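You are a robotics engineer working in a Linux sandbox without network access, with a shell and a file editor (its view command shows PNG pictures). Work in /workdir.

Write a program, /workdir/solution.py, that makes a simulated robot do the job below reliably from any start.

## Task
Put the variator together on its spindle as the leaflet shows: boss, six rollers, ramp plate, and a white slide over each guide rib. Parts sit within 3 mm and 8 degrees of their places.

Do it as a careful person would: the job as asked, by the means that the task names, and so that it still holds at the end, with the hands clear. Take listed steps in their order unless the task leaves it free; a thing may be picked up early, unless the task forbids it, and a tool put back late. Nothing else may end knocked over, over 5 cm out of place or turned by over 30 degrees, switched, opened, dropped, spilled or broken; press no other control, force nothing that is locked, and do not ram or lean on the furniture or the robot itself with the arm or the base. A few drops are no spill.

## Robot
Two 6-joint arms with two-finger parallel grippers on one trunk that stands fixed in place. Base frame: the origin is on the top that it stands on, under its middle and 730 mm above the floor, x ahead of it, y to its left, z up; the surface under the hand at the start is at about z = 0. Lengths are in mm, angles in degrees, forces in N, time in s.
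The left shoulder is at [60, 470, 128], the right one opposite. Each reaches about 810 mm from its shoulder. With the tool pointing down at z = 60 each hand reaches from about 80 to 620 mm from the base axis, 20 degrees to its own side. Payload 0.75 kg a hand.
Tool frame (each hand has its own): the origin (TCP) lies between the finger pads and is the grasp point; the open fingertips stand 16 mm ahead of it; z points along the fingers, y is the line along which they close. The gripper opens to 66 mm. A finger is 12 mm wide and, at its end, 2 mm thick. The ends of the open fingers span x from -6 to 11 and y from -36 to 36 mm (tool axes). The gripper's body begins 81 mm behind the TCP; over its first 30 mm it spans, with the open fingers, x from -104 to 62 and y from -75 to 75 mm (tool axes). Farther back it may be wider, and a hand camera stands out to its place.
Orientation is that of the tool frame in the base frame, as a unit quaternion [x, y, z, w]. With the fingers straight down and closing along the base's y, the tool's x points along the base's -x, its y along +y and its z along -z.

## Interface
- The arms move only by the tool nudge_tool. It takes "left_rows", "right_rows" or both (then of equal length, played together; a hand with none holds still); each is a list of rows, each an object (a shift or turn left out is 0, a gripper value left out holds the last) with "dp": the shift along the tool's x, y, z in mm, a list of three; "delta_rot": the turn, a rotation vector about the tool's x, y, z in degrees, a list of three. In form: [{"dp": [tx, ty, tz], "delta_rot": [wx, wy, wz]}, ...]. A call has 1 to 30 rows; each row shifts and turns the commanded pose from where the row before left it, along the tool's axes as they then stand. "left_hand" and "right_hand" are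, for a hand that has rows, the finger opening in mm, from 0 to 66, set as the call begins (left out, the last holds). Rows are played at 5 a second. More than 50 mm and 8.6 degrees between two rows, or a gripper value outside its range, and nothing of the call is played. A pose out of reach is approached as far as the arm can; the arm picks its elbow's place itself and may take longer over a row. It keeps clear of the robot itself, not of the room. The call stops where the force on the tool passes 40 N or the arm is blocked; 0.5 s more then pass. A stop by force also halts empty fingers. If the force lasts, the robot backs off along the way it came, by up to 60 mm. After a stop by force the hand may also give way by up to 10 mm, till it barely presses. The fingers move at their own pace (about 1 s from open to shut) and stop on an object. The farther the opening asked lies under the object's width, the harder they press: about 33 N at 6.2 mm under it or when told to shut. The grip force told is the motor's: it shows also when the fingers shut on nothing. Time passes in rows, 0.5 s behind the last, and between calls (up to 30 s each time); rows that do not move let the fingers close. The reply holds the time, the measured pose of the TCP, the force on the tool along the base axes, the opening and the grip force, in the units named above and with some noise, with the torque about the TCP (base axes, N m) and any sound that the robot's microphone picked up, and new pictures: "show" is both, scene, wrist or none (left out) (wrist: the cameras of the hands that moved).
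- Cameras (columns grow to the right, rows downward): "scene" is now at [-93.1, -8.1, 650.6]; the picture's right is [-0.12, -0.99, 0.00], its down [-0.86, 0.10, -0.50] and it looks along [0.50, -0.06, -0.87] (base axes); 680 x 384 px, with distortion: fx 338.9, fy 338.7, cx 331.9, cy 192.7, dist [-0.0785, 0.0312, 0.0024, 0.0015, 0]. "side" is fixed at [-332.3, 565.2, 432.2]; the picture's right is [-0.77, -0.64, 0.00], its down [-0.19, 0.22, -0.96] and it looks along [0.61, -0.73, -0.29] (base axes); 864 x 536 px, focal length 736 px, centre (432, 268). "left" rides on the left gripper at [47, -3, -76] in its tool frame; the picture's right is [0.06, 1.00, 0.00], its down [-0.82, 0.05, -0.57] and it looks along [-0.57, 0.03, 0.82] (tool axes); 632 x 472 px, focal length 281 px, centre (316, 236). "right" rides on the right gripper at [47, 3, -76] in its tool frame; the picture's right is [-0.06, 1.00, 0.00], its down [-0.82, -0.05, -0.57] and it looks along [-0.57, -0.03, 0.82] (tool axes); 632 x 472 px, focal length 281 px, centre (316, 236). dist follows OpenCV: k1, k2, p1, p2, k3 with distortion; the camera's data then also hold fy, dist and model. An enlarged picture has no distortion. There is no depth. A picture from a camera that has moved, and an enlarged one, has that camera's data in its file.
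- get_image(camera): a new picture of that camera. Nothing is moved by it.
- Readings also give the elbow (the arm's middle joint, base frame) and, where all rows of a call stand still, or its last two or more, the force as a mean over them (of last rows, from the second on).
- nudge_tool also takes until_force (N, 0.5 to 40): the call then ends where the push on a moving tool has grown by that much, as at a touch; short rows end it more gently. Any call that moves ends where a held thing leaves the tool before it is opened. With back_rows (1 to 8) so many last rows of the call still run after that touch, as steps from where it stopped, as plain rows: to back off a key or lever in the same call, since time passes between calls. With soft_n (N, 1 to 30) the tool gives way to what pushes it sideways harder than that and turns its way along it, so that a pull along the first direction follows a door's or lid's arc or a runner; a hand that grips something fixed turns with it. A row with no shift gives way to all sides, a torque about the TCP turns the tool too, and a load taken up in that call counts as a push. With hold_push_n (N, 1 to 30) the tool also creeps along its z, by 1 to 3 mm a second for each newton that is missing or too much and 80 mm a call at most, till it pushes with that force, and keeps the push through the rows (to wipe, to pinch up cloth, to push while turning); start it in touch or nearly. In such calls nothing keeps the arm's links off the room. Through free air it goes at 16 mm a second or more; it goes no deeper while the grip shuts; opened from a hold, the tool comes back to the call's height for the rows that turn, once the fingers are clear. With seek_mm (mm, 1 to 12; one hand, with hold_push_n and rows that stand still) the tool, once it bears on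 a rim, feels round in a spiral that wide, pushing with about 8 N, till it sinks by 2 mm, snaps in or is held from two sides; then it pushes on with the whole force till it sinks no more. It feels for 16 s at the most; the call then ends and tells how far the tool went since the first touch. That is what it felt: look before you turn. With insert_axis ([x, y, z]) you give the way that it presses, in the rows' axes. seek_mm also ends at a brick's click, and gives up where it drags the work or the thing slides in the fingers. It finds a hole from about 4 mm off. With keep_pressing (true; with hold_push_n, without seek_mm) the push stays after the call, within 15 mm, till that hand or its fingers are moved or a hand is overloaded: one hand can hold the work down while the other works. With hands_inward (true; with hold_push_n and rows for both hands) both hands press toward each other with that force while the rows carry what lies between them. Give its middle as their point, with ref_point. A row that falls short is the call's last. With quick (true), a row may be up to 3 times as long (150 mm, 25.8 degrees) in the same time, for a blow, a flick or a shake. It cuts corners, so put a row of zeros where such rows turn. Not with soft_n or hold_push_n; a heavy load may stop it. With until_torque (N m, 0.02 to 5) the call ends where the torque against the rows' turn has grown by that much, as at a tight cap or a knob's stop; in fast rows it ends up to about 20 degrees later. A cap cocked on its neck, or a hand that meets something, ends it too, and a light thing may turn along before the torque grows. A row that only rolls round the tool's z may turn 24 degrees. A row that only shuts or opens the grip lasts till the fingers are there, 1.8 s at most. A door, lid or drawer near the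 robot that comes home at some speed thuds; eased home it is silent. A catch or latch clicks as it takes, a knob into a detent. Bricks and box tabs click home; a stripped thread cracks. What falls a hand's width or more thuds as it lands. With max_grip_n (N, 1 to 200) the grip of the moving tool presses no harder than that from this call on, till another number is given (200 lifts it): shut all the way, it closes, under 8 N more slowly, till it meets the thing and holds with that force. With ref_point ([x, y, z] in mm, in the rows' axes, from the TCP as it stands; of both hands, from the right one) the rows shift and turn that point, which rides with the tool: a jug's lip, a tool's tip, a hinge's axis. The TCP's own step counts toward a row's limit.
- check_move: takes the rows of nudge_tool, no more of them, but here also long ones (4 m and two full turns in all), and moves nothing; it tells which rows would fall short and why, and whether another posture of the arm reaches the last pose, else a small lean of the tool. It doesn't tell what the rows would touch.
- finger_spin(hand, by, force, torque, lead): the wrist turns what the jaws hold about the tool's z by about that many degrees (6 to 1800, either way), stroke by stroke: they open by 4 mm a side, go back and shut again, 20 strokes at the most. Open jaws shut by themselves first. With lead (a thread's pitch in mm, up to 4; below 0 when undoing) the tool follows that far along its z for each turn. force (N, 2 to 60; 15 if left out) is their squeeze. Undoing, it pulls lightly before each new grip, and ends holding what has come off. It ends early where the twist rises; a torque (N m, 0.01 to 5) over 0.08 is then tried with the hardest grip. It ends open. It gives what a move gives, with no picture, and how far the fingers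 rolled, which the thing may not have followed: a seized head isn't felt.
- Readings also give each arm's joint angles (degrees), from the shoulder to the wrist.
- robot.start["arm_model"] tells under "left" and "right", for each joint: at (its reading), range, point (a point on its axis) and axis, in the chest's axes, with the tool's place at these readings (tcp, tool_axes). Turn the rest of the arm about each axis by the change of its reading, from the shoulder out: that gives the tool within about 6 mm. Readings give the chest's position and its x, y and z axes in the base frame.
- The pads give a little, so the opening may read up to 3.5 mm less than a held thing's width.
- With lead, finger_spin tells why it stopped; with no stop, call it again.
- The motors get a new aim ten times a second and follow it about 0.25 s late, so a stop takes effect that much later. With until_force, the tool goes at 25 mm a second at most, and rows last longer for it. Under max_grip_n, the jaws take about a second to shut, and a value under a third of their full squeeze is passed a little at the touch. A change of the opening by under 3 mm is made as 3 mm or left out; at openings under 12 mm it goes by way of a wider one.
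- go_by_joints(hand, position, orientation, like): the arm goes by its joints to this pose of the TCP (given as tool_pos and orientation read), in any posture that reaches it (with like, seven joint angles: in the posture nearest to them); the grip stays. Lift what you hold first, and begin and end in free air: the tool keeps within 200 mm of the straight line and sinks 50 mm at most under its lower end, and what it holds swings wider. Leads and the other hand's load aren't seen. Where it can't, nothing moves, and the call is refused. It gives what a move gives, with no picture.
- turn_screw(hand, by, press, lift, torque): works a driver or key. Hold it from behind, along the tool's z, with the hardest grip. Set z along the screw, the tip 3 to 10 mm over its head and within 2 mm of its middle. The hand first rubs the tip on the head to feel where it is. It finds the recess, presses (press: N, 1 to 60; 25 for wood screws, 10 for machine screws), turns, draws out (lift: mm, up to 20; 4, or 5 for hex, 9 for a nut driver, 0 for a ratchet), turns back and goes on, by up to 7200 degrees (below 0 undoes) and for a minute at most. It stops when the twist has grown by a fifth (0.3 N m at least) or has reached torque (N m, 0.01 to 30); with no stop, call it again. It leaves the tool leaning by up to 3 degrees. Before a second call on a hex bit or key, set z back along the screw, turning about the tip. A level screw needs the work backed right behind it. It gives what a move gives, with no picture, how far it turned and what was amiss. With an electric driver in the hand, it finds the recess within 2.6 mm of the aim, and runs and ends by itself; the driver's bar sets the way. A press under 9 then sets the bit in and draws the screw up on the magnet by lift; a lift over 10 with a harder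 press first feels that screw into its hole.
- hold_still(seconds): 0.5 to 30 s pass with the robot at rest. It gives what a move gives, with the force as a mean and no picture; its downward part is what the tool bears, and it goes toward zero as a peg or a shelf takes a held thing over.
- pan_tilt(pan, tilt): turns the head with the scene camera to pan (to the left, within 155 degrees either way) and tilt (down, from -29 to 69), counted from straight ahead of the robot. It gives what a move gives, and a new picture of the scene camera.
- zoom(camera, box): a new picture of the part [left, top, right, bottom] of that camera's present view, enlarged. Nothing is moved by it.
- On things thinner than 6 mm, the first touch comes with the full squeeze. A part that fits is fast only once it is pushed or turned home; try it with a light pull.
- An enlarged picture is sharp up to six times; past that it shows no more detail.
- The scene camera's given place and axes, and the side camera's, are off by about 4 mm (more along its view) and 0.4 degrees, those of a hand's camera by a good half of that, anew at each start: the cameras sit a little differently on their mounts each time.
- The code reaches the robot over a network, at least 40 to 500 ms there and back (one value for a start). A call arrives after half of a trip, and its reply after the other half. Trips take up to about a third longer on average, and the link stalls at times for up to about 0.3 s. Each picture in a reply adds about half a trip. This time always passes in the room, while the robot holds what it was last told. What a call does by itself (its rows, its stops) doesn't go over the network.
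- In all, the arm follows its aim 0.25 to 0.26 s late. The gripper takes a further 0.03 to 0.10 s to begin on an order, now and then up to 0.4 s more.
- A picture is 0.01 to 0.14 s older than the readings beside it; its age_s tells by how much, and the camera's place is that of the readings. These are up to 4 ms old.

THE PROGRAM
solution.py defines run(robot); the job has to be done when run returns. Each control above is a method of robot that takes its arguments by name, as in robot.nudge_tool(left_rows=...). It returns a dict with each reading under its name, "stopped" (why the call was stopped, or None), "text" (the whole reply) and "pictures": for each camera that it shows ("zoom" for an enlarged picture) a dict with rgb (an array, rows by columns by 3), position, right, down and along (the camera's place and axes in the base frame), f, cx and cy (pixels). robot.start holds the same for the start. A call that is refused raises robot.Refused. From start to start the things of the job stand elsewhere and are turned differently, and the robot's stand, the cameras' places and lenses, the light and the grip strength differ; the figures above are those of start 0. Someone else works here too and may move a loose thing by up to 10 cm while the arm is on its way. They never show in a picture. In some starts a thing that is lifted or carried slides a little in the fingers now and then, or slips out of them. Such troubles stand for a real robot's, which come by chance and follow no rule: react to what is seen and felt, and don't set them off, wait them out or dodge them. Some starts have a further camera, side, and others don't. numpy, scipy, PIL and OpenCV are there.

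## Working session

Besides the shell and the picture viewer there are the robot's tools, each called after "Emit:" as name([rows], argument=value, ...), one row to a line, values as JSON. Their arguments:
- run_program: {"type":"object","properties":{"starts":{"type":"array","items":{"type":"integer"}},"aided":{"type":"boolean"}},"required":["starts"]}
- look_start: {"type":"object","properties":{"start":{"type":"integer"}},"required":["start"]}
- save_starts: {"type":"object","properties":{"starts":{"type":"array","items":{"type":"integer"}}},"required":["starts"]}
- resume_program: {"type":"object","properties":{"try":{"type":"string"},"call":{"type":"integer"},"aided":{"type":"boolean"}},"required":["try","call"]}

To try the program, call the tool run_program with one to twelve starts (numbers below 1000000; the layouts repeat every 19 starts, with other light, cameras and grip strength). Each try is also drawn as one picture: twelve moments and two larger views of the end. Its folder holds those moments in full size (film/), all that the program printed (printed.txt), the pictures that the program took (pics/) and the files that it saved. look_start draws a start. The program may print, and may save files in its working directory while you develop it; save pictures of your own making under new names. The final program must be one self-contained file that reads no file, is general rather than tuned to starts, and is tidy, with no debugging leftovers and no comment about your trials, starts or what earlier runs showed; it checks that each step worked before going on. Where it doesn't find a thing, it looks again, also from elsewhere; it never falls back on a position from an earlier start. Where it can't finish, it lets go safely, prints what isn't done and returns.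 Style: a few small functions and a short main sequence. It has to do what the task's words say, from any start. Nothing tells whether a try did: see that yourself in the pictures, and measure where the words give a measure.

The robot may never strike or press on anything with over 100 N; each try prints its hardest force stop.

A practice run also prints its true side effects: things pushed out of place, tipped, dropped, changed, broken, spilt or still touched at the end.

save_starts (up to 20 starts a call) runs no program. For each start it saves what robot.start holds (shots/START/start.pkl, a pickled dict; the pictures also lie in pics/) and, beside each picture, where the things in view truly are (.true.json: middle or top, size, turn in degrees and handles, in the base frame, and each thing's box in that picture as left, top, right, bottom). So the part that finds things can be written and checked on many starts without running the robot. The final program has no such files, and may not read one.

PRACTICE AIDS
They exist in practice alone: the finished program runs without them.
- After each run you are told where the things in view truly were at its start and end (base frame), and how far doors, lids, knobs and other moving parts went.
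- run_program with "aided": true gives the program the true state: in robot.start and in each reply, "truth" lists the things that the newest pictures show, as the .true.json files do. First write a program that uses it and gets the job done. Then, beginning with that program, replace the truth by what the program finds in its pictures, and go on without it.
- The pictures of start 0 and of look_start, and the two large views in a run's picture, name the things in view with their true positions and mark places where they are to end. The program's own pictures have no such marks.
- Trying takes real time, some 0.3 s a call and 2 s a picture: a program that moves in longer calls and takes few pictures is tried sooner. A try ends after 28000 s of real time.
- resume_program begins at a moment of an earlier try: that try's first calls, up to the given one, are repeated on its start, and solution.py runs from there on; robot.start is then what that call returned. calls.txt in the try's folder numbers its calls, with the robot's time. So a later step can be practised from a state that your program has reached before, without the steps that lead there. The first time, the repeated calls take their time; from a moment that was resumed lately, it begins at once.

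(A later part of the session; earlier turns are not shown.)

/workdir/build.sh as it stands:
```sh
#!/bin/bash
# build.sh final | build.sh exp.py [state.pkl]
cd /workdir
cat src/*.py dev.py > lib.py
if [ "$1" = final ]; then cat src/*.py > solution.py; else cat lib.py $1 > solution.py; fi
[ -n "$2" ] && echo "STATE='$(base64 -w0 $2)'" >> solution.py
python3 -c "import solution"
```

```bash
cd /workdir && cat src/g_bench.py src/h_skills.py src/i_main.py
```

```text
# ------------------------------------------------------------ the work bench

class Bench:
    """The robot, its arms and cameras, and what is known of the pulley and the parts."""

    def __init__(self, robot):
        self.robot, self.scene = robot, Camera(robot, 'scene')
        self.right, self.left = self.arms = [Arm(robot, side) for side in SIGN]
        self.head, self.head_flaw, self.pulley, self.obstacles = None, np.eye(4), None, None
        self.fitted, self.decoys, self.strays = {}, [], []
        self.load, self.unchecked, self.misses = None, None, 0

    def due(self):
        """The first kind of part that still has a free seat."""
        return next((kind for kind in ORDER if self.free_seats(kind)), None)

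    def things(self):
        return [(PULLEY, self.pulley)] + [(kind.shape, T) for (kind, _), T in self.fitted.items()]

    def free_seats(self, kind):
        return {k: self.pulley @ seat for k, seat in enumerate(kind.seats) if (kind, k) not in self.fitted}

    def park(self, arms=None):
        for arm in arms or self.arms:
            home = tool_pose((280, -390 * SIGN[arm.side], 270), 0)
            if norm(gap(arm.tool, home)[:3]) > 60:
                arm.travel(home)

    def turn_head(self, pan, tilt):
        if self.head is None or self.head[0] != (pan, tilt):
            self.head = (pan, tilt), camera_pose(self.robot.pan_tilt(pan=pan, tilt=tilt)['pictures']['scene'])

    def look(self, point, span):
        blockers = self.things() if self.pulley is not None else []
        return self.scene.view(self.head[1] @ self.head_flaw, point, span, blockers)

    def overview(self, pan=-8, tilt=60):
        self.park()
        self.turn_head(pan, tilt)
        return self.look(apply(self.head[1], (0, 0, 750)), 600)


def find_pulley(bench):
    """Find the pulley, and true up the scene camera by its known height and level."""
    for pan, tilt in ((-8, 60), (-30, 55), (20, 55)):
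        for point in pulley_hints(bench.overview(pan, tilt)):
            view = bench.look(point, 190)
            fit = locate(view, PULLEY, [pose(point) @ turn('z', a) for a in range(0, 120, 6)], 35,
                         (40, 40, 20, 2, 2, 10))
            if fit.score > 0.58:
                middle = view.point(view.pixels(fit.pose[:3, 3]), RIM_HEIGHT)
                bench.pulley = pose(middle) @ turn('z', heading(fit.pose[:, 0]))
                bench.head_flaw = inv(view.camera) @ bench.pulley @ inv(fit.pose) @ view.camera
                return
    raise Trouble('the pulley is nowhere to be seen')


def viewpoint(point, yaw, lean, distance):
    """A tool pose whose camera sees the point past the fingers, from that distance."""
    return tool_pose(point, yaw, lean) @ shift(0.2 * distance - 47, 0, 76 - distance)


def sight_pulley(bench, arm, view):
    """Calibrate the arm on a view of the pulley."""
    slack = (30, 30, 30, 10, 10, 10)
    for turns, radius in (((0,), 6), ((-1.5, 1.5), 25), ((-4, 0, 4), 45))[not arm.calibrated:]:
        guesses = [moved(bench.pulley, np.r_[0, 0, 0, v]) for v in itertools.product(turns, repeat=3)]
        fit = locate(view, PULLEY, guesses, radius, slack, keep=8)
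        fit = refine([view], PULLEY, fit.pose, fit.pose, slack)
        if fit.score > 0.58:
            return arm.learn(view, fit.pose, bench.pulley)


def calibrate(bench, arm):
    """Look at the pulley from several sides until the arm knows its flaws."""
    outward = heading(bench.pulley[:3, 3] - shoulder(arm.side))
    bench.park()
    for yaw, lean, distance in ((0, 20, 210), (100, 0, 180), (140, -20, 170), (-100, -20, 170),
                                (0, 45, 190), (-40, 35, 200), (40, 35, 200), (0, 35, 280),
                                (-60, 30, 250), (60, 30, 250), (0, 0, 170), (-140, 0, 170)):
        T = viewpoint(bench.pulley[:3, 3], outward + yaw, lean, distance)
        if len(arm.sightings) < 5 and arm.leeway(T) > 3:
            arm.travel(T)
            arm.grip(66)
            sight_pulley(bench, arm, arm.look(bench.pulley[:3, 3], 175, bench.things()[1:]))


def parts_in(bench, kind, overview, look):
    """The parts of this kind that an overview shows on the table, each looked at closely."""
    for point in hints(overview, kind):
        key = np.r_[point, overview.camera[:3, 3] / 10]
        if not any(k is kind and norm(key - known) < 4 for k, known in bench.decoys):
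            score, part = recognise(look(point, 170 if kind is PLATE else 80), kind, point)
            distance = norm((part.pose - bench.pulley)[:2, 3])
            if distance > 58 and score > (0.48 if distance < 400 else 0.6):
                yield part
            else:
                bench.decoys.append((kind, key))


def loose_parts(bench, kind, overview):
    """The parts of this kind, sought from the head, then from over the pulley, then to the sides."""
    yield from parts_in(bench, kind, overview, bench.look)
    arm = bench.right
    look = functools.partial(arm.look, blockers=bench.things())
    for offset, yaw, lean in (((70, -30, 0), 150, -25), ((40, 50, 0), 40, 30)):
        point = bench.pulley[:3, 3] + offset
        if arm.leeway(T := viewpoint(point, yaw, lean, 230)) > 3:
            arm.travel(T)
            arm.grip(66)
            yield from list(parts_in(bench, kind, look(point, 400), look))
    for pan in (30, -45):
        yield from parts_in(bench, kind, bench.overview(pan), bench.look)


# ------------------------------------------------------------------ checking

def pulley_error(bench, view):
    """The small shift by which the view shows the pulley off its known place."""
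    fit = locate(view, PULLEY, [bench.pulley], 2, (0.3, 0.3, 0.1, 0.05, 0.05, 0.1))
    return fit.pose @ inv(bench.pulley) if fit.score > 0.4 else np.eye(4)


def close_views(bench):
    """The pulley as the right hand's camera sees it from two sides."""
    arm, middle, views = bench.right, bench.pulley[:3, 3], []
    bench.park([bench.left])
    for yaw in (100, -100):
        arm.travel(viewpoint(middle, heading(middle - shoulder(arm.side)) + yaw, 0, 190))
        arm.grip(66)
        views.append(view := arm.look(middle, 150, bench.things()))
        view.camera = inv(pulley_error(bench, view)) @ view.camera
    return views


def shown_in(views, kind, fit):
    """A fit's score, marked down unless every view shows the part's colour there."""
    colour = 'grey' if kind is SLIDE else kind.colour
    tinted = [view.masks[colour][view.cover(kind.shape, fit.pose)] for view in views]
    return fit.score * min(1, 0.3 + 1.1 * min(pixels.sum() / (len(pixels) + 1) for pixels in tinted))


def hub_is_filled(views, seat):
    """Whether the boss's top face is about as light as the hub round it; an empty hub is a dark pit."""
    shades = []
    for view, T in itertools.product(views, spins(10)):
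        if abs(wrap(heading(apply(inv(seat @ T), view.camera[:3, 3])))) < 130:
            u, v = view.pixels(apply(seat @ T, [(9.3, 0, 19), (14, 0, 13.9)])).astype(int).T
            shades.append(view.image[v, u].mean(1) @ (1, -1))
    return np.median(shades) > -0.6


def in_seat(views, kind, seat):
    """The pose of the part that the views show in this seat, if they show one."""
    fit = refine(views, kind.shape, seat, seat, (3, 3, 3, 5, 5, 5))
    off = untwist(inv(seat) @ fit.pose)
    if shown_in(views, kind, fit) > kind.sure and norm(off[:3]) < kind.play and norm(off[3:]) < 7:
        return fit.pose if kind is not BOSS or hub_is_filled(views, seat) else None


def stray_hints(bench, views, kind):
    """Points over the pulley at which both views show the kind's colour, fitted parts aside."""
    grid = apply(bench.pulley, np.mgrid[-52:53:2, -52:53:2, 0:26:2].reshape(3, -1).T)
    grid = grid[norm((grid - bench.pulley[:3, 3])[:, :2], axis=1) < 52] + (0, 0, kind.seats[0][2, 3])
    votes = np.ones(len(grid))
    for view in views:
        fitted = covered(view, [thing for thing in bench.things() if thing[0] is kind.shape], 3)
        blur = 0.5 * kind.radius * view.scale(bench.pulley[:3, 3])
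        u, v = view.pixels(grid).astype(int).clip(0, view.size - 1).T
        votes *= cv2.GaussianBlur(np.float32(view.masks[kind.colour] & ~fitted), (0, 0), blur)[v, u]
    for _ in range(4):
        if votes.max() > 0.1:
            yield (point := grid[votes.argmax()])
            votes[norm((grid - point)[:, :2], axis=1) < 1.6 * kind.radius] = 0


def find_stray(bench, views, kind, point):
    """The best fit of a part that lies anyhow near this point, or is stuck over a seat."""
    step = 6 if kind is PLATE else 20
    tilts = [np.eye(4)] + [turn(axis, angle) for axis in 'xy' for angle in (-step, step)]
    guesses = [pose(point, (spin @ tilt @ rest)[:3, :3])
               for spin in spins(step) for tilt in tilts for rest in kind.rests]
    rough = sorted((shift_onto(views, kind.shape, T, 9) for T in guesses), key=lambda fit: -fit.score)
    starts = [fit.pose for fit in rough[:20]]
    starts += [raised(seat, rise) for seat in bench.free_seats(kind).values() for rise in range(2, 18, 2)
               if norm((point - seat[:3, 3])[:2]) < 12]
    fits = [refine(views, kind.shape, T, T, (10, 10, 10, 20, 20, 20)) for T in starts]
    return best(Fit(shown_in(views, kind, fit), fit.pose) for fit in fits if can_lie(bench, kind, fit.pose))


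def strays_in(bench, views, kind):
    """The parts of this kind that lie loose on the pulley; a boss, grey on grey, is sought all round."""
    if kind is BOSS:
        points = [apply(bench.pulley @ T, (37, 0, 11)) for T in spins(24) if bench.misses]
    else:
        points = stray_hints(bench, views, kind)
    least, fits = 0.5 if kind is BOSS else 0.42, [find_stray(bench, views, kind, point) for point in points]
    return [Part(kind, T, rest_of(kind, T), True) for score, T in sorted(fits, key=lambda fit: -fit.score)
            if score > least - 0.03 * min(bench.misses, 3)]


def can_lie(bench, kind, T):
    """Whether there is room on the pulley for a loose part at T."""
    local = (inv(bench.pulley) @ T)[:3, 3]
    taken = np.any([shape.distance(apply(inv(U) @ T, kind.body)) < 0 for shape, U in bench.things()], axis=0)
    on_spindle = norm(local[:2]) < 12 and kind in (ROLLER, SLIDE)
    return norm(local[:2]) < 58 and local[2] > kind.seats[0][2, 3] - 3 and taken.mean() < 0.08 and not on_spindle


def notch_offset(bench, seat):
    """How far the plate's notch lies to the left of the rib under this slide seat."""
    local = inv(seat) @ bench.fitted[PLATE, 0]
    return local[1, 3] + np.radians(wrap(heading(local[:, 0]), 120)) * SLIDE.seats[0][0, 3]


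def plate_is_askew(bench):
    """Whether the plate is turned so far that the slides' feet cannot enter its notches."""
    seats = bench.free_seats(SLIDE).values()
    return len(seats) == 3 and abs(np.mean([notch_offset(bench, seat) for seat in seats])) > 0.9


def inspect(bench, latest):
    """See which seats are truly filled, from the latest kind of part down, and what lies astray."""
    views, bench.strays = close_views(bench), []
    for kind in ORDER[ORDER.index(latest)::-1]:
        bench.fitted = {key: T for key, T in bench.fitted.items() if key[0] is not kind}
        for view in views:
            view.blockers[1:] = bench.things()
        bench.fitted.update({(kind, k): T for k, seat in bench.free_seats(kind).items()
                             if (T := in_seat(views, kind, seat)) is not None})
        if bench.free_seats(kind):
            bench.strays += strays_in(bench, views, kind)
        if kind is PLATE and (bench.strays or not bench.free_seats(PLATE)):
            if not bench.strays and plate_is_askew(bench):
                bench.strays.append(Part(PLATE, bench.fitted.pop((PLATE, 0)), 0, True))
            break
    bench.unchecked = None


# ------------------------------------------------------------------ handling

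Load = namedtuple('Load', 'part grip held')


def sight_part(bench, arm, part):
    """The part as the hand camera sees it from close by."""
    kind, spread = part.kind, max(part.kind.sizes)
    view = arm.look(part.pose[:3, 3], 150 if kind is PLATE else 3 * spread + 30, bench.things())
    guesses = [moved(part.pose, np.array([0, 0, z, 0, 0, yaw])) for z in (0, -5, 5) for yaw in (0, -8, 8)]
    fit = locate(view, kind.shape, guesses, 18, (20, 20, 3, 1, 1, 15))
    if likeness(view, kind, fit) < 0.42 and fit.score < 0.52:
        raise Trouble(f'the {kind.name} is not where it was')
    signs = [T[2, 3] - kind.rests[part.rest][2, 3] > HOLDER_TOP / 2 for T in (part.pose, fit.pose)]
    return resting(view, kind, part.rest, fit.pose, sum(signs) + (wood_around(view, kind, fit.pose) > 0.3) > 1)


def line_up(bench, part, grip):
    """Hover over a part till the hand camera finds it under the fingers; gives it and the grip's pose."""
    arm, T = grip.arm, grip.tool
    arm.travel(behind(T))
    for _ in range(3):
        arm.move(T @ shift(z=-HOVER), opening=grip.width + GRIP_GAP)
        if part.astray:
            return part, T
        part, before = sight_part(bench, arm, part), part.pose
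        turned = wrap(yaw_between(part.kind, before, part.pose), 180) * (not is_round(part.kind, part.rest))
        T = moved(T, np.r_[(part.pose - before)[:3, 3], 0, 0, turned])
        if norm((part.pose - before)[:3, 3]) < 7:
            return part, T
    raise Trouble(f'the {part.kind.name} does not lie still')


def holds(arm, width):
    return width - 4 < arm.width < width + 1.5


def check_hold(load):
    if not holds(load.grip.arm, load.grip.width):
        raise Trouble(f'the {load.part.kind.name} is no longer in the fingers as it was taken')


def pick(bench, part, grip):
    """Take a part, draw it clear of the pulley's flange, and lift it."""
    arm = grip.arm
    part, T = line_up(bench, part, grip)
    if not arm.approach(T, (1.5, 1.5, 1.3 + 2 * part.astray), T[:3, 2]):
        raise Trouble(f'the fingers do not get down to the {part.kind.name}')
    held = inv(T) @ part.pose
    held[[0, 2], 3] = apply(inv(arm.tool), part.pose[:3, 3])[[0, 2]]
    arm.grip(0)
    if not holds(arm, grip.width + 2 * part.astray):
        arm.grip(grip.width + GRIP_GAP)
        raise Trouble(f'the fingers have not closed on the {part.kind.name}')
    bench.load = Load(part, grip._replace(width=arm.width + 1) if part.astray else grip, held)
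    bench.unchecked = part.kind
    away = (part.pose - bench.pulley)[:3, 3] * (1, 1, 0)
    overhang = 0 if part.astray else max(0, 62 + part.kind.radius - norm(away))
    T = pose(away / norm(away) * overhang) @ T
    arm.move(raised(T, 8), 30)
    arm.move(above(T) if part.astray else behind(T), 90)
    check_hold(bench.load)


def sight_held(arm, view, kind, held):
    """The held part's pose in the tool's frame, as the hand camera sees it."""
    slack, axes = (0.7, 0.4, 1.5, 0.3, 2, 3 if kind is PLATE else 1), arm.tool[:3, :3]
    turns = range(-60, 60, 2) if kind is PLATE else (0,)
    fit = locate(view, kind.shape, [arm.tool @ held @ turn('z', a) for a in turns], 5, slack, axes)
    if fit.score < 0.3:
        raise Trouble(f'the {kind.name} is not seen in the fingers')
    return inv(arm.tool) @ fit.pose


def back_off(arm):
    """Up and out of whatever the fingers are in."""
    if arm.tool[2, 3] < SWING_HEIGHT - 15:
        arm.move(above(arm.tool) if arm.leeway(above(arm.tool)) > 1 else behind(arm.tool), 90)


def let_go(bench):
    (part, grip, _), bench.load = bench.load, None
    with contextlib.suppress(Trouble):
        grip.arm.grip(grip.width + RELEASE_GAP + 10 * (part.kind is PLATE))
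        grip.arm.move(grip.arm.tool @ shift(z=-20), 30)
    with contextlib.suppress(Trouble):
        back_off(grip.arm)


def sink(arm, T):
    """Go down to T, bearing only lightly on what is in the way; gives the height left."""
    for height in np.arange(arm.tool[2, 3] - T[2, 3] - 14, 7, -14):
        if arm.step(raised(T, height))[2] > 5:
            return arm.tool[2, 3] - T[2, 3]
    for push in (0, 2, 4):
        before = arm.tool[2, 3]
        arm.step(raised(T, -push))
        if not 1.5 < (height := arm.tool[2, 3] - T[2, 3]) < 9 or before - arm.tool[2, 3] < 0.7:
            break
    return height


def set_down(bench, target):
    """Put the held part on the mat."""
    arm, T = bench.load.grip.arm, target @ inv(bench.load.held)
    arm.travel(behind(T))
    arm.approach(raised(T, 10), (3, 3, 3))
    sink(arm, T)
    let_go(bench)


def insert(bench, drop):
    """Bring the held part over its seat, line it up by sight, and lower it in."""
    arm, kind, held = bench.right, bench.load.part.kind, bench.load.held
    over = raised(drop.target, kind.entry + 12)
    outward = turn('z', heading((drop.target - bench.pulley)[:2, 3]))
    arm.travel(max(above(over @ inv(held)), raised(over @ inv(held), 15), key=lambda T: T[2, 3]))
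    notch = notch_offset(bench, drop.target) if kind is SLIDE else 0
    for aside in [*sorted((0, 2, -2), key=lambda aside: abs(aside - 4 * notch)), 0]:
        check_hold(bench.load)
        arm.move(over @ inv(held))
        view = arm.look((arm.tool @ held)[:3, 3], 130, bench.things())
        held = sight_held(arm, view, kind, held)
        view.blockers[1] = kind.shape, arm.tool @ held
        T = pulley_error(bench, view) @ drop.target @ inv(held)
        arm.approach(raised(T, kind.entry + 3), (1, 0.6, 2.5))
        if sink(arm, pose(apply(outward, (kind.snug, aside, kind.drop))) @ T) < kind.spare:
            check_hold(bench.load)
            bench.fitted[kind, drop.seat] = drop.target
            return let_go(bench)
    raise Trouble(f'the {kind.name} does not go in')


# ------------------------------------------------------------------- the job

Move = namedtuple('Move', 'cost part grip drop obstacles')


def best_move(bench, part, overview):
    """The easiest way to bring this part on that the robot can make."""
    obstacles = Obstacles(overview, bench.things(), [(part.kind.shape, part.pose)])
    arms = [bench.right] if part.astray or not bench.left.calibrated else bench.arms
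    for cost, grip, drop in plans(part, arms, bench.free_seats(part.kind), obstacles):
        bench.park()
        ends = [grip.tool] + [drop.target @ inv(part.pose) @ grip.tool] * (drop.seat is None)
        if all(grip.arm.allows(behind(T), T) for T in ends):
            return Move(cost, part, grip, drop, obstacles)
    return Move(np.inf, part, None, None, obstacles)


def next_move(bench):
    """What to take next: a part that lies astray on the pulley, else one of the kind that is due."""
    overview, kind, moves = bench.overview(), bench.due(), []
    strays, bench.strays = bench.strays, []
    for part in strays or loose_parts(bench, kind, overview):
        moves.append(best_move(bench, part, overview))
        least = min(move.cost for move in moves)
        if least < 25 or least < np.inf and len(moves) >= len(bench.free_seats(kind)):
            break
    if all(move.cost == np.inf for move in moves):
        bench.decoys, bench.unchecked = [], strays[0].kind if strays else kind
        bench.misses += 1
        raise Trouble(f'no {kind.name} is seen that can be taken')
    return min(moves, key=lambda move: move.cost)


def advance(bench):
    """Take one part to its seat, or to a place on the mat from where it can be."""
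    _, part, grip, drop, bench.obstacles = next_move(bench)
    bench.park()
    bench.unchecked = part.kind if part.astray else None
    pick(bench, part, grip)
    bench.misses = 0
    if drop.seat is None:
        set_down(bench, drop.target)
    else:
        insert(bench, drop)
    if bench.free_seats(part.kind) and not part.astray:
        bench.unchecked = None


def free_hands(bench):
    """Raise both hands, and put whatever is still held on the mat."""
    for arm in bench.arms:
        back_off(arm)
    if bench.load and bench.load.grip.arm.width > 5:
        part, grip, _ = bench.load
        spot = best_spot(part, grip, bench.obstacles, no_worse)
        set_down(bench, part.pose if spot.target is None else spot.target)
    bench.load = None


def step(bench):
    """Do whatever comes next; tells whether the variator is seen to be complete."""
    free_hands(bench)
    if bench.pulley is None:
        find_pulley(bench)
    if not bench.right.calibrated:
        calibrate(bench, bench.left)
        calibrate(bench, bench.right)
    if not bench.right.calibrated:
        raise Trouble("the right hand's camera does not find the pulley")
    if bench.unchecked:
        inspect(bench, bench.unchecked)
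    if not bench.due():
        return True
    advance(bench)
    return False


def run(robot):
    bench, setbacks = Bench(robot), 0
    for _ in range(80):
        try:
            if setbacks > 15 or step(bench):
                break
        except Trouble as trouble:
            print('Setback:', trouble)
            setbacks += 1
            for arm in bench.arms:
                arm.mishaps.append(arm.tool)
    with contextlib.suppress(Trouble):
        free_hands(bench)
        bench.park()
    for kind in ORDER:
        if missing := sum((kind, k) not in bench.fitted for k in range(len(kind.seats))):
            print(f'Not fitted: {missing} x {kind.name}')
```

```bash
cd /workdir && cat dev.py exp2.py exp3.py exp4.py summ.sh; ls; ls runs | tail -30
```

```text
# ---- development helpers (not part of the final program)
import pickle, json, time
np.set_printoptions(precision=2, suppress=True, linewidth=170)
def draw(view, shape, T, sc=2, im=None, col=(0,255,255), crop=False):
    if im is None: im=cv2.resize(view.rgb[:,:,::-1],None,fx=sc,fy=sc,interpolation=cv2.INTER_CUBIC)
    e=view.visible(shape,T)
    if len(e)==0: return im
    uv,n=view.trace(e,T); off,w=nearest_edges(view,uv,n,1)
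    for p,ww in zip(uv,w): cv2.circle(im,tuple(int(x) for x in (((p+.5)*sc-.5)*16).round()),16,col if ww>.3 else (0,0,255),-1,cv2.LINE_AA,4)
    if crop:
        a=((uv.min(0)-15)*sc).astype(int).clip(0); b=((uv.max(0)+15)*sc).astype(int); im=im[a[1]:b[1],a[0]:b[0]]
    return im
def loadpic(path):
    j=json.load(open(path[:-4]+'.json')); j={k:(np.array(v) if isinstance(v,list) else v) for k,v in j.items()}
    j['rgb']=cv2.imread(path)[:,:,::-1].copy(); return j
def loadview(path):
    p=loadpic(path); return View(p,camera_pose(p))
def slim(v): return dict(pic=dict(rgb=cv2.imencode('.png',v.rgb)[1],f=v.f,cx=v.centre[0]+.5,cy=v.centre[1]+.5),camera=v.camera,balance=v.balance)
def fat(d,blockers=()):
    p=dict(d['pic']); p['rgb']=cv2.imdecode(p['rgb'],1); return View(p,d['camera'],blockers,d['balance'])
KINDS={k.name:k for k in (BOSS,ROLLER,PLATE,SLIDE)}
TRUE={'variator boss':'boss','roller weight':'roller','ramp plate':'ramp plate','plate slide':'slide'}
def truth(start):
    import glob
    out={}
    for f in glob.glob(f'shots/{start%19}/pics/*.true.json'):
        for t in json.load(open(f))['things']:
            if t['name'] in TRUE: out[tuple(np.round(np.array(t['centre'][:2])/4))]=(TRUE[t['name']],np.array(t['centre']),t['yaw'])
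    return list(out.values())
import os
CLOCK=[0]; SHOT=[0]
def say(*a): print(f'{CLOCK[0]:6.1f}',*a)
def trace(moves=False):
    g=globals()
    def wrapf(owner,name,after):
        f=getattr(owner,name) if owner else g[name]
        def w(*a,**k):
            try: r=f(*a,**k)
            except Trouble as e:
                if not getattr(e,'told',0):
                    say('  !!',name,e); e.told=1
                    if name.startswith('sight'):
                        view,shape,fit,guess=LAST; n=snap(name+'_bad',view,[(shape,fit.pose)]); say('  bad #',n,f'{fit.score:.2f}',gap(guess,fit.pose))
                raise
            after(r,*a,**k); return r
        if owner: setattr(owner,name,w)
        else: g[name]=w
    def snap(name,view,items):
        im=None
        for sh,T in items: im=draw(view,sh,T,1,im)
        SHOT[0]+=1; cv2.imwrite(f'{SHOT[0]:03d}_{name}.jpg',im); return SHOT[0]
    def note(r,s,reply): CLOCK[0]=reply['time']; s.F=np.array(reply[s.side+'_wrist_force']); s.last=reply
    wrapf(Arm,'note',note)
    if moves: wrapf(Arm,'move',lambda r,s,goal,speed=60,**k:say('    move',speed,goal[:3,3].round(1),'off',gap(goal,s.tool)[[0,1,2,5]],'F',s.F,'w',s.width))
    wrapf(Arm,'approach',lambda r,s,g,*a:say('   approach',r,gap(g,s.tool)[:3]@g[:3,:3]))
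    wrapf(None,'sink',lambda r,s,g,*a:say('   sink',bool(r<2.2),gap(g,s.tool)[:3],s.F))
    def loc(r,view,shape,guesses,*a,**k):
        LAST[:]=[view,shape,r,guesses[0]]
    LAST=[]; wrapf(None,'locate',loc)
    def fitted(name):
        def f(r,*a,**k):
            view,shape,fit,guess=LAST; say(' ',name,'#',snap(name,view,[(shape,fit.pose)]),f'{fit.score:.2f}','gap',gap(guess,fit.pose),*([untwist(r)] if name=='sight_held' else []))
        return f
    for n in ('sight_part','sight_held','sight_pulley','pulley_error'): wrapf(None,n,fitted(n))
    wrapf(None,'recognise',lambda r,view,kind,p:say('  recognise',kind.name,f'{r[0]:.2f}',r[1].pose[:3,3].round(),'rest',r[1].rest))
    wrapf(None,'next_move',lambda m,b:say('PLAN',m.part.kind.name,m.part.pose[:3,3].round(),'rest',m.part.rest,'ASTRAY'*m.part.astray,m.grip.arm.side,f'yaw {heading(-m.grip.tool[:,0]):.0f} lean {lean_of(m.grip.tool):.0f} w {m.grip.width} cost {m.grip.cost:.1f} -> seat {m.drop.seat}',m.drop.target[:3,3].round(),f'lean {lean_of(m.drop.target@inv(m.part.pose)@m.grip.tool):.0f} cost {m.drop.cost:.1f}'))
    wrapf(None,'advance',lambda r,b:checkpoint(b))
    FIT=[]; wrapf(None,'refine',lambda r,*a,**k:FIT.__setitem__(slice(None),[r]))
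    wrapf(None,'in_seat',lambda r,views,kind,seat:say('  seated',kind.name,r is not None,f'{FIT[0].score:.2f} {shown_in(views,kind,FIT[0]):.2f}',untwist(inv(seat)@FIT[0].pose).round(1)))
    wrapf(None,'find_stray',lambda r,b,views,kind,p:say('  stray',kind.name,p.round(),f'{r.score:.2f}',*([] if r.pose is None else [r.pose[:3,3].round(1),r.pose[:3,2],'#',[snap('stray',v,[(kind.shape,r.pose)]) for v in views]])))
    wrapf(None,'close_views',lambda r,b:pickle.dump(([slim(v) for v in r],[v.blockers[0][1] for v in r],b.pulley,[(k.name,n) for k,n in b.fitted]),open(f'close_{b.robot.n}.pkl','wb')))
    tr=Arm.swing
    def swing(s,goal):
        z=[s.tool_at(q,s.flaws)[2,3] for q in np.linspace(s.joints,goal,15)]
        if min(z)<122: say('  SAG',np.round([z[0],min(z),z[-1]]))
        r=tr(s,goal)
        if not r: say('  REFUSED',s.side,s.joints.round(),goal.round())
        return r
    Arm.swing=swing
    wrapf(None,'notch_offset',lambda r,b,seat:say(f'  notch {r:.2f}'))
    wrapf(None,'calibrate',lambda r,b,arm:say('CAL',arm.side,len(arm.sightings),arm.flaws,'pulley',b.pulley[:3,3]))
import base64, io, zlib
class Proxy:
    def __init__(s,r): s.r=r; s.n=0; s.start=r.start; s.Refused=r.Refused
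    def __getattr__(s,k):
        f=getattr(s.r,k)
        def w(**a): s.n+=1; return f(**a)
        return w
def checkpoint(b):
    class P(pickle.Pickler):
        def persistent_id(s,o):
            if o is b.robot: return 'robot'
            if isinstance(o,Kind): return o.name
            if isinstance(o,np.ndarray) and o.ndim==3 and o.size>1e5: return o.shape
            if isinstance(o,type) and o.__name__ in globals() and o is globals()[o.__name__] and o.__module__==Bench.__module__: return '#'+o.__name__
    with open(f'state_{b.robot.n}.pkl','wb') as f: P(f).dump(b)
def restore(robot):
    class U(pickle.Unpickler):
        def persistent_load(s,i): return np.zeros(i,np.uint8) if isinstance(i,tuple) else robot if i=='robot' else globals()[i[1:]] if i[0]=='#' else KINDS[i]
    return U(io.BytesIO(base64.b64decode(STATE))).load()
def run(robot):
    trace(True); robot=Proxy(robot); b=restore(robot)
    globals()['checkpoint']=lambda b:0
    g=Arm.grip; n=[0]
    def grip(s,o):
        def shot():
            n[0]+=1; cv2.imwrite(f'g{n[0]}.jpg',robot.get_image(camera=s.side)['pictures'][s.side]['rgb'][:,:,::-1])
        shot(); g(s,o); say('grip',o,s.width,s.last['text'][-200:].replace('\n','|')); shot()
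    Arm.grip=grip
    globals()['insert']=lambda *a:0
    try: step(b)
    except Trouble as t: print(t)
    print(" "*2600)
_run=run
def run(robot):
    trace(); robot=Proxy(robot); b=restore(robot); robot.n=N0
    globals()['Bench']=lambda r:b
    globals()['checkpoint']=lambda b:0
    try: _run(robot)
    finally: print(" "*2600)
N0=0
_run=run; _insert=insert
def run(robot):
    trace(); robot=Proxy(robot)
    if 'STATE' in globals(): b=restore(robot); globals()['Bench']=lambda r:b
    rng=np.random.default_rng(int(abs(robot.start['right_tool_pos'][0])*10)+SEED); count={}
    def insert(bench,drop):
        arm,kind,held=bench.right,bench.load.part.kind,bench.load.held
        count[kind]=n=count.get(kind,0)+1
        if n not in DROPS.get(kind.name,()): return _insert(bench,drop)
        T=above(drop.target@inv(held)); u=rng.random()
        if u<0.75:
            A=arm.tool; d=(A-T)[:3,3]; s=min(1,rng.uniform(15,140)/norm(d)); T=pose(d*s)@T
            arm.travel(T)
        else:
            arm.travel(T); arm.move(raised(drop.target,kind.entry+rng.uniform(5,30))@inv(held))
        say('DROP',kind.name,(inv(bench.pulley)@arm.tool@held)[:3,3].round())
        arm.grip(kind.width+10); arm.grip(0); raise Trouble('dropped on purpose')
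    globals()['insert']=insert
    try:
        bench=Bench(robot); bad=0
        for _ in range(STEPS):
            try:
                if bad>BAD or step(bench) or bench.due() not in UNTIL: break
            except Trouble as t:
                print('Setback:',t); bad+=1
                for arm in bench.arms: arm.mishaps.append(arm.tool)
        print('END',bench.due() and bench.due().name)
    finally: print(" "*2600)
BAD=9; SEED=0; STEPS=45; DROPS={'boss':(1,),'ramp plate':(1,2)}; UNTIL=(BOSS,ROLLER,PLATE)
#!/bin/bash
for d in "$@"; do echo "== $d"; grep -E "Setback|Not fitted|Traceback|Error|ASTRAY|SAG|DROP|REFUSED|rest [1-5] +(right|left)|sink False|approach False|stray .*#" $d/printed.txt | cut -c1-170 | head -${N:-24}; done
base.py
build.sh
cal_011_start20.pkl
cal_012_start22.pkl
cal_012_start24.pkl
cal_012_start31.pkl
dev.py
e1.py
ed.py
exp.py
exp2.py
exp3.py
exp4.py
exp_plate.py
fitlib.py
held.py
kin.py
lib.py
mont.py
pics
prt.py
pul.pkl
pul.py
pul2.pkl
runs
shots
sl.py
solution.py
src
src_042
src_old
start0
summ.sh
t1.py
t10.py
t11.py
t12.py
t13.py
t14.py
t2.py
t3.py
t4.py
t5.py
t6.py
t7.py
t8.py
t9.py
v
042_start100
042_start101
042_start102
042_start103
042_start104
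042_start105
042_start106
042_start107
042_start108
042_start11
042_start13
042_start17
043_start102
044_start102
045_start106
046_start0
046_start1
046_start2
046_start4
046_start5
046_start9
047_start2
047_start4
047_start5
048_start5
049_start12
049_start2
049_start4
049_start6
049_start8
```

```bash
cd /workdir && cat exp.py held.py ed.py; ls start0/pics; cat runs/049_start2/printed.txt | grep -n -B3 -A3 "bad #" | cut -c1-200
```

```text
_run=run
def run(robot):
    trace(); robot=Proxy(robot)
    try: _run(robot)
    finally: print(('.'*100+'\n')*0+" "*2600)
import sys,re,glob,numpy as np
for d in sys.argv[1:]:
    kind=''; out=[]
    for l in open(d+'/printed.txt'):
        if 'PLAN' in l: kind=l.split()[2]
        m=re.search(r'sight_held # (\d+) (\S+) gap \[(.*?)\]',l)
        if m:
            g=np.array(m[3].split(),float)
            if np.abs(g[:3]).max()>1.5 or np.abs(g[3:]).max()>1.5 or float(m[2])<.4: out.append(f'{kind}#{m[1]} {m[2]} {g.round(1)}')
    print(d,*out,sep='\n   ')
def sub(p,*pairs):
    s=open(p).read()
    for a,b in zip(pairs[::2],pairs[1::2]):
        assert a in s,(p,a)
        s=s.replace(a,b)
    open(p,'w').write(s)
def between(p,a,b,new):
    s=open(p).read(); i=s.index(a); j=s.index(b,i) if b else len(s)
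    open(p,'w').write(s[:i]+new+s[j:])
000_left.json
000_left.png
000_right.json
000_right.png
000_scene.json
000_scene.png
000_side.json
000_side.png
92- 295.2    approach True [ 0.11  0.04 -1.37]
93- 301.6    sink False [ 0.93 -0.64 15.36] [-2.  -3.3 14.5]
94- 304.2   !! sight_held the boss is not seen in the fingers
95: 304.2   bad # 52 0.20 [-0.96  0.24  0.35 -0.07 -0.6   0.04]
96-Setback: the boss is not seen in the fingers
97- 317.3    approach True [-0.79  0.03  2.68]
98- 319.9    sink True [ 0.35 -0.3  -1.18] [-1.2 -4.5 -0.8]
--
223- 860.0   sight_part # 91 0.73 gap [ 0.7  -0.02  0.47  0.33  0.36 -0.03]
224- 865.5    approach True [ 0.45  0.5  -0.  ]
225- 875.4   !! sight_held the ramp plate is not seen in the fingers
226: 875.4   bad # 92 0.26 [-0.68 -0.14 -1.72  0.42 -1.72 61.67]
227-Setback: the ramp plate is not seen in the fingers
228- 889.0    approach True [-0.26  0.69  1.38]
229- 892.0    sink False [0.21 0.3  4.61] [-0.3 -1.8 12.3]
```

View /workdir/start0/pics/000_scene.png

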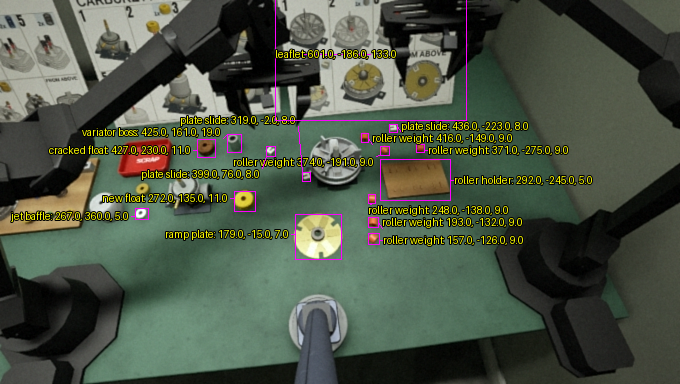

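```bash
cd /workdir && ./build.sh exp.py && cp -r src src_050
```

```text
(no output)
```

Emit:
run_program(starts=[114])

```text
start 114: the program ran to its end; ended at 658 s after 428 calls; force stops 0; side effects: none; picture: runs/050_start114/film.png
truly, at the start (base frame, mm): variator boss middle [425.0, 161.0, 19.0], turned 76.0 degrees; ramp plate middle [179.0, -15.0, 7.0], turned 63.0 degrees; roller weight middle [157.0, -126.0, 9.0], turned 132.0 degrees; roller weight middle [374.0, -191.0, 9.0], turned -39.0 degrees; roller weight middle [371.0, -275.0, 9.0], turned -8.0 degrees; roller weight middle [248.0, -138.0, 9.0], turned -14.0 degrees; roller weight middle [416.0, -149.0, 9.0], turned -101.0 degrees; roller weight middle [193.0, -132.0, 9.0], turned -103.0 degrees; plate slide middle [436.0, -223.0, 8.0], turned 89.0 degrees; plate slide middle [399.0, 76.0, 8.0], turned -41.0 degrees; plate slide middle [319.0, -2.0, 8.0], turned 101.0 degrees; new float middle [272.0, 135.0, 11.0], turned -90.0 degrees; roller holder middle [292.0, -245.0, 5.0], turned -90.0 degrees; cracked float middle [427.0, 230.0, 11.0], turned -90.0 degrees; leaflet middle [601.0, -186.0, 133.0], turned -88.0 degrees; jet baffle middle [267.0, 360.0, 5.0], turned -90.0 degrees
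truly, at the end (base frame, mm): variator boss middle [338.0, -69.0, 39.0], turned -29.0 degrees; ramp plate middle [337.0, -70.0, 65.0], turned 151.0 degrees; roller weight middle [349.0, -48.0, 43.0], turned 60.0 degrees; roller weight middle [350.0, -92.0, 43.0], turned 121.0 degrees; roller weight middle [312.0, -69.0, 43.0], turned 180.0 degrees; roller weight middle [362.0, -70.0, 43.0], turned 0.0 degrees; roller weight middle [325.0, -92.0, 43.0], turned -119.0 degrees; roller weight middle [325.0, -48.0, 43.0], turned -61.0 degrees; plate slide middle [337.0, -111.0, 62.0], turned -90.0 degrees; plate slide middle [373.0, -49.0, 62.0], turned 30.0 degrees; plate slide middle [301.0, -49.0, 62.0], turned 150.0 degrees; float bowl middle [282.0, 430.0, 22.0], turned -90.0 degrees; jet baffle middle [267.0, 360.0, 5.0], turned -90.0 degrees; bowl nut middle [327.0, 365.0, 7.0], turned -90.0 degrees; scrap tray middle [412.0, 370.0, 12.0], turned -90.0 degrees; roller holder middle [292.0, -245.0, 5.0], turned -90.0 degrees
```

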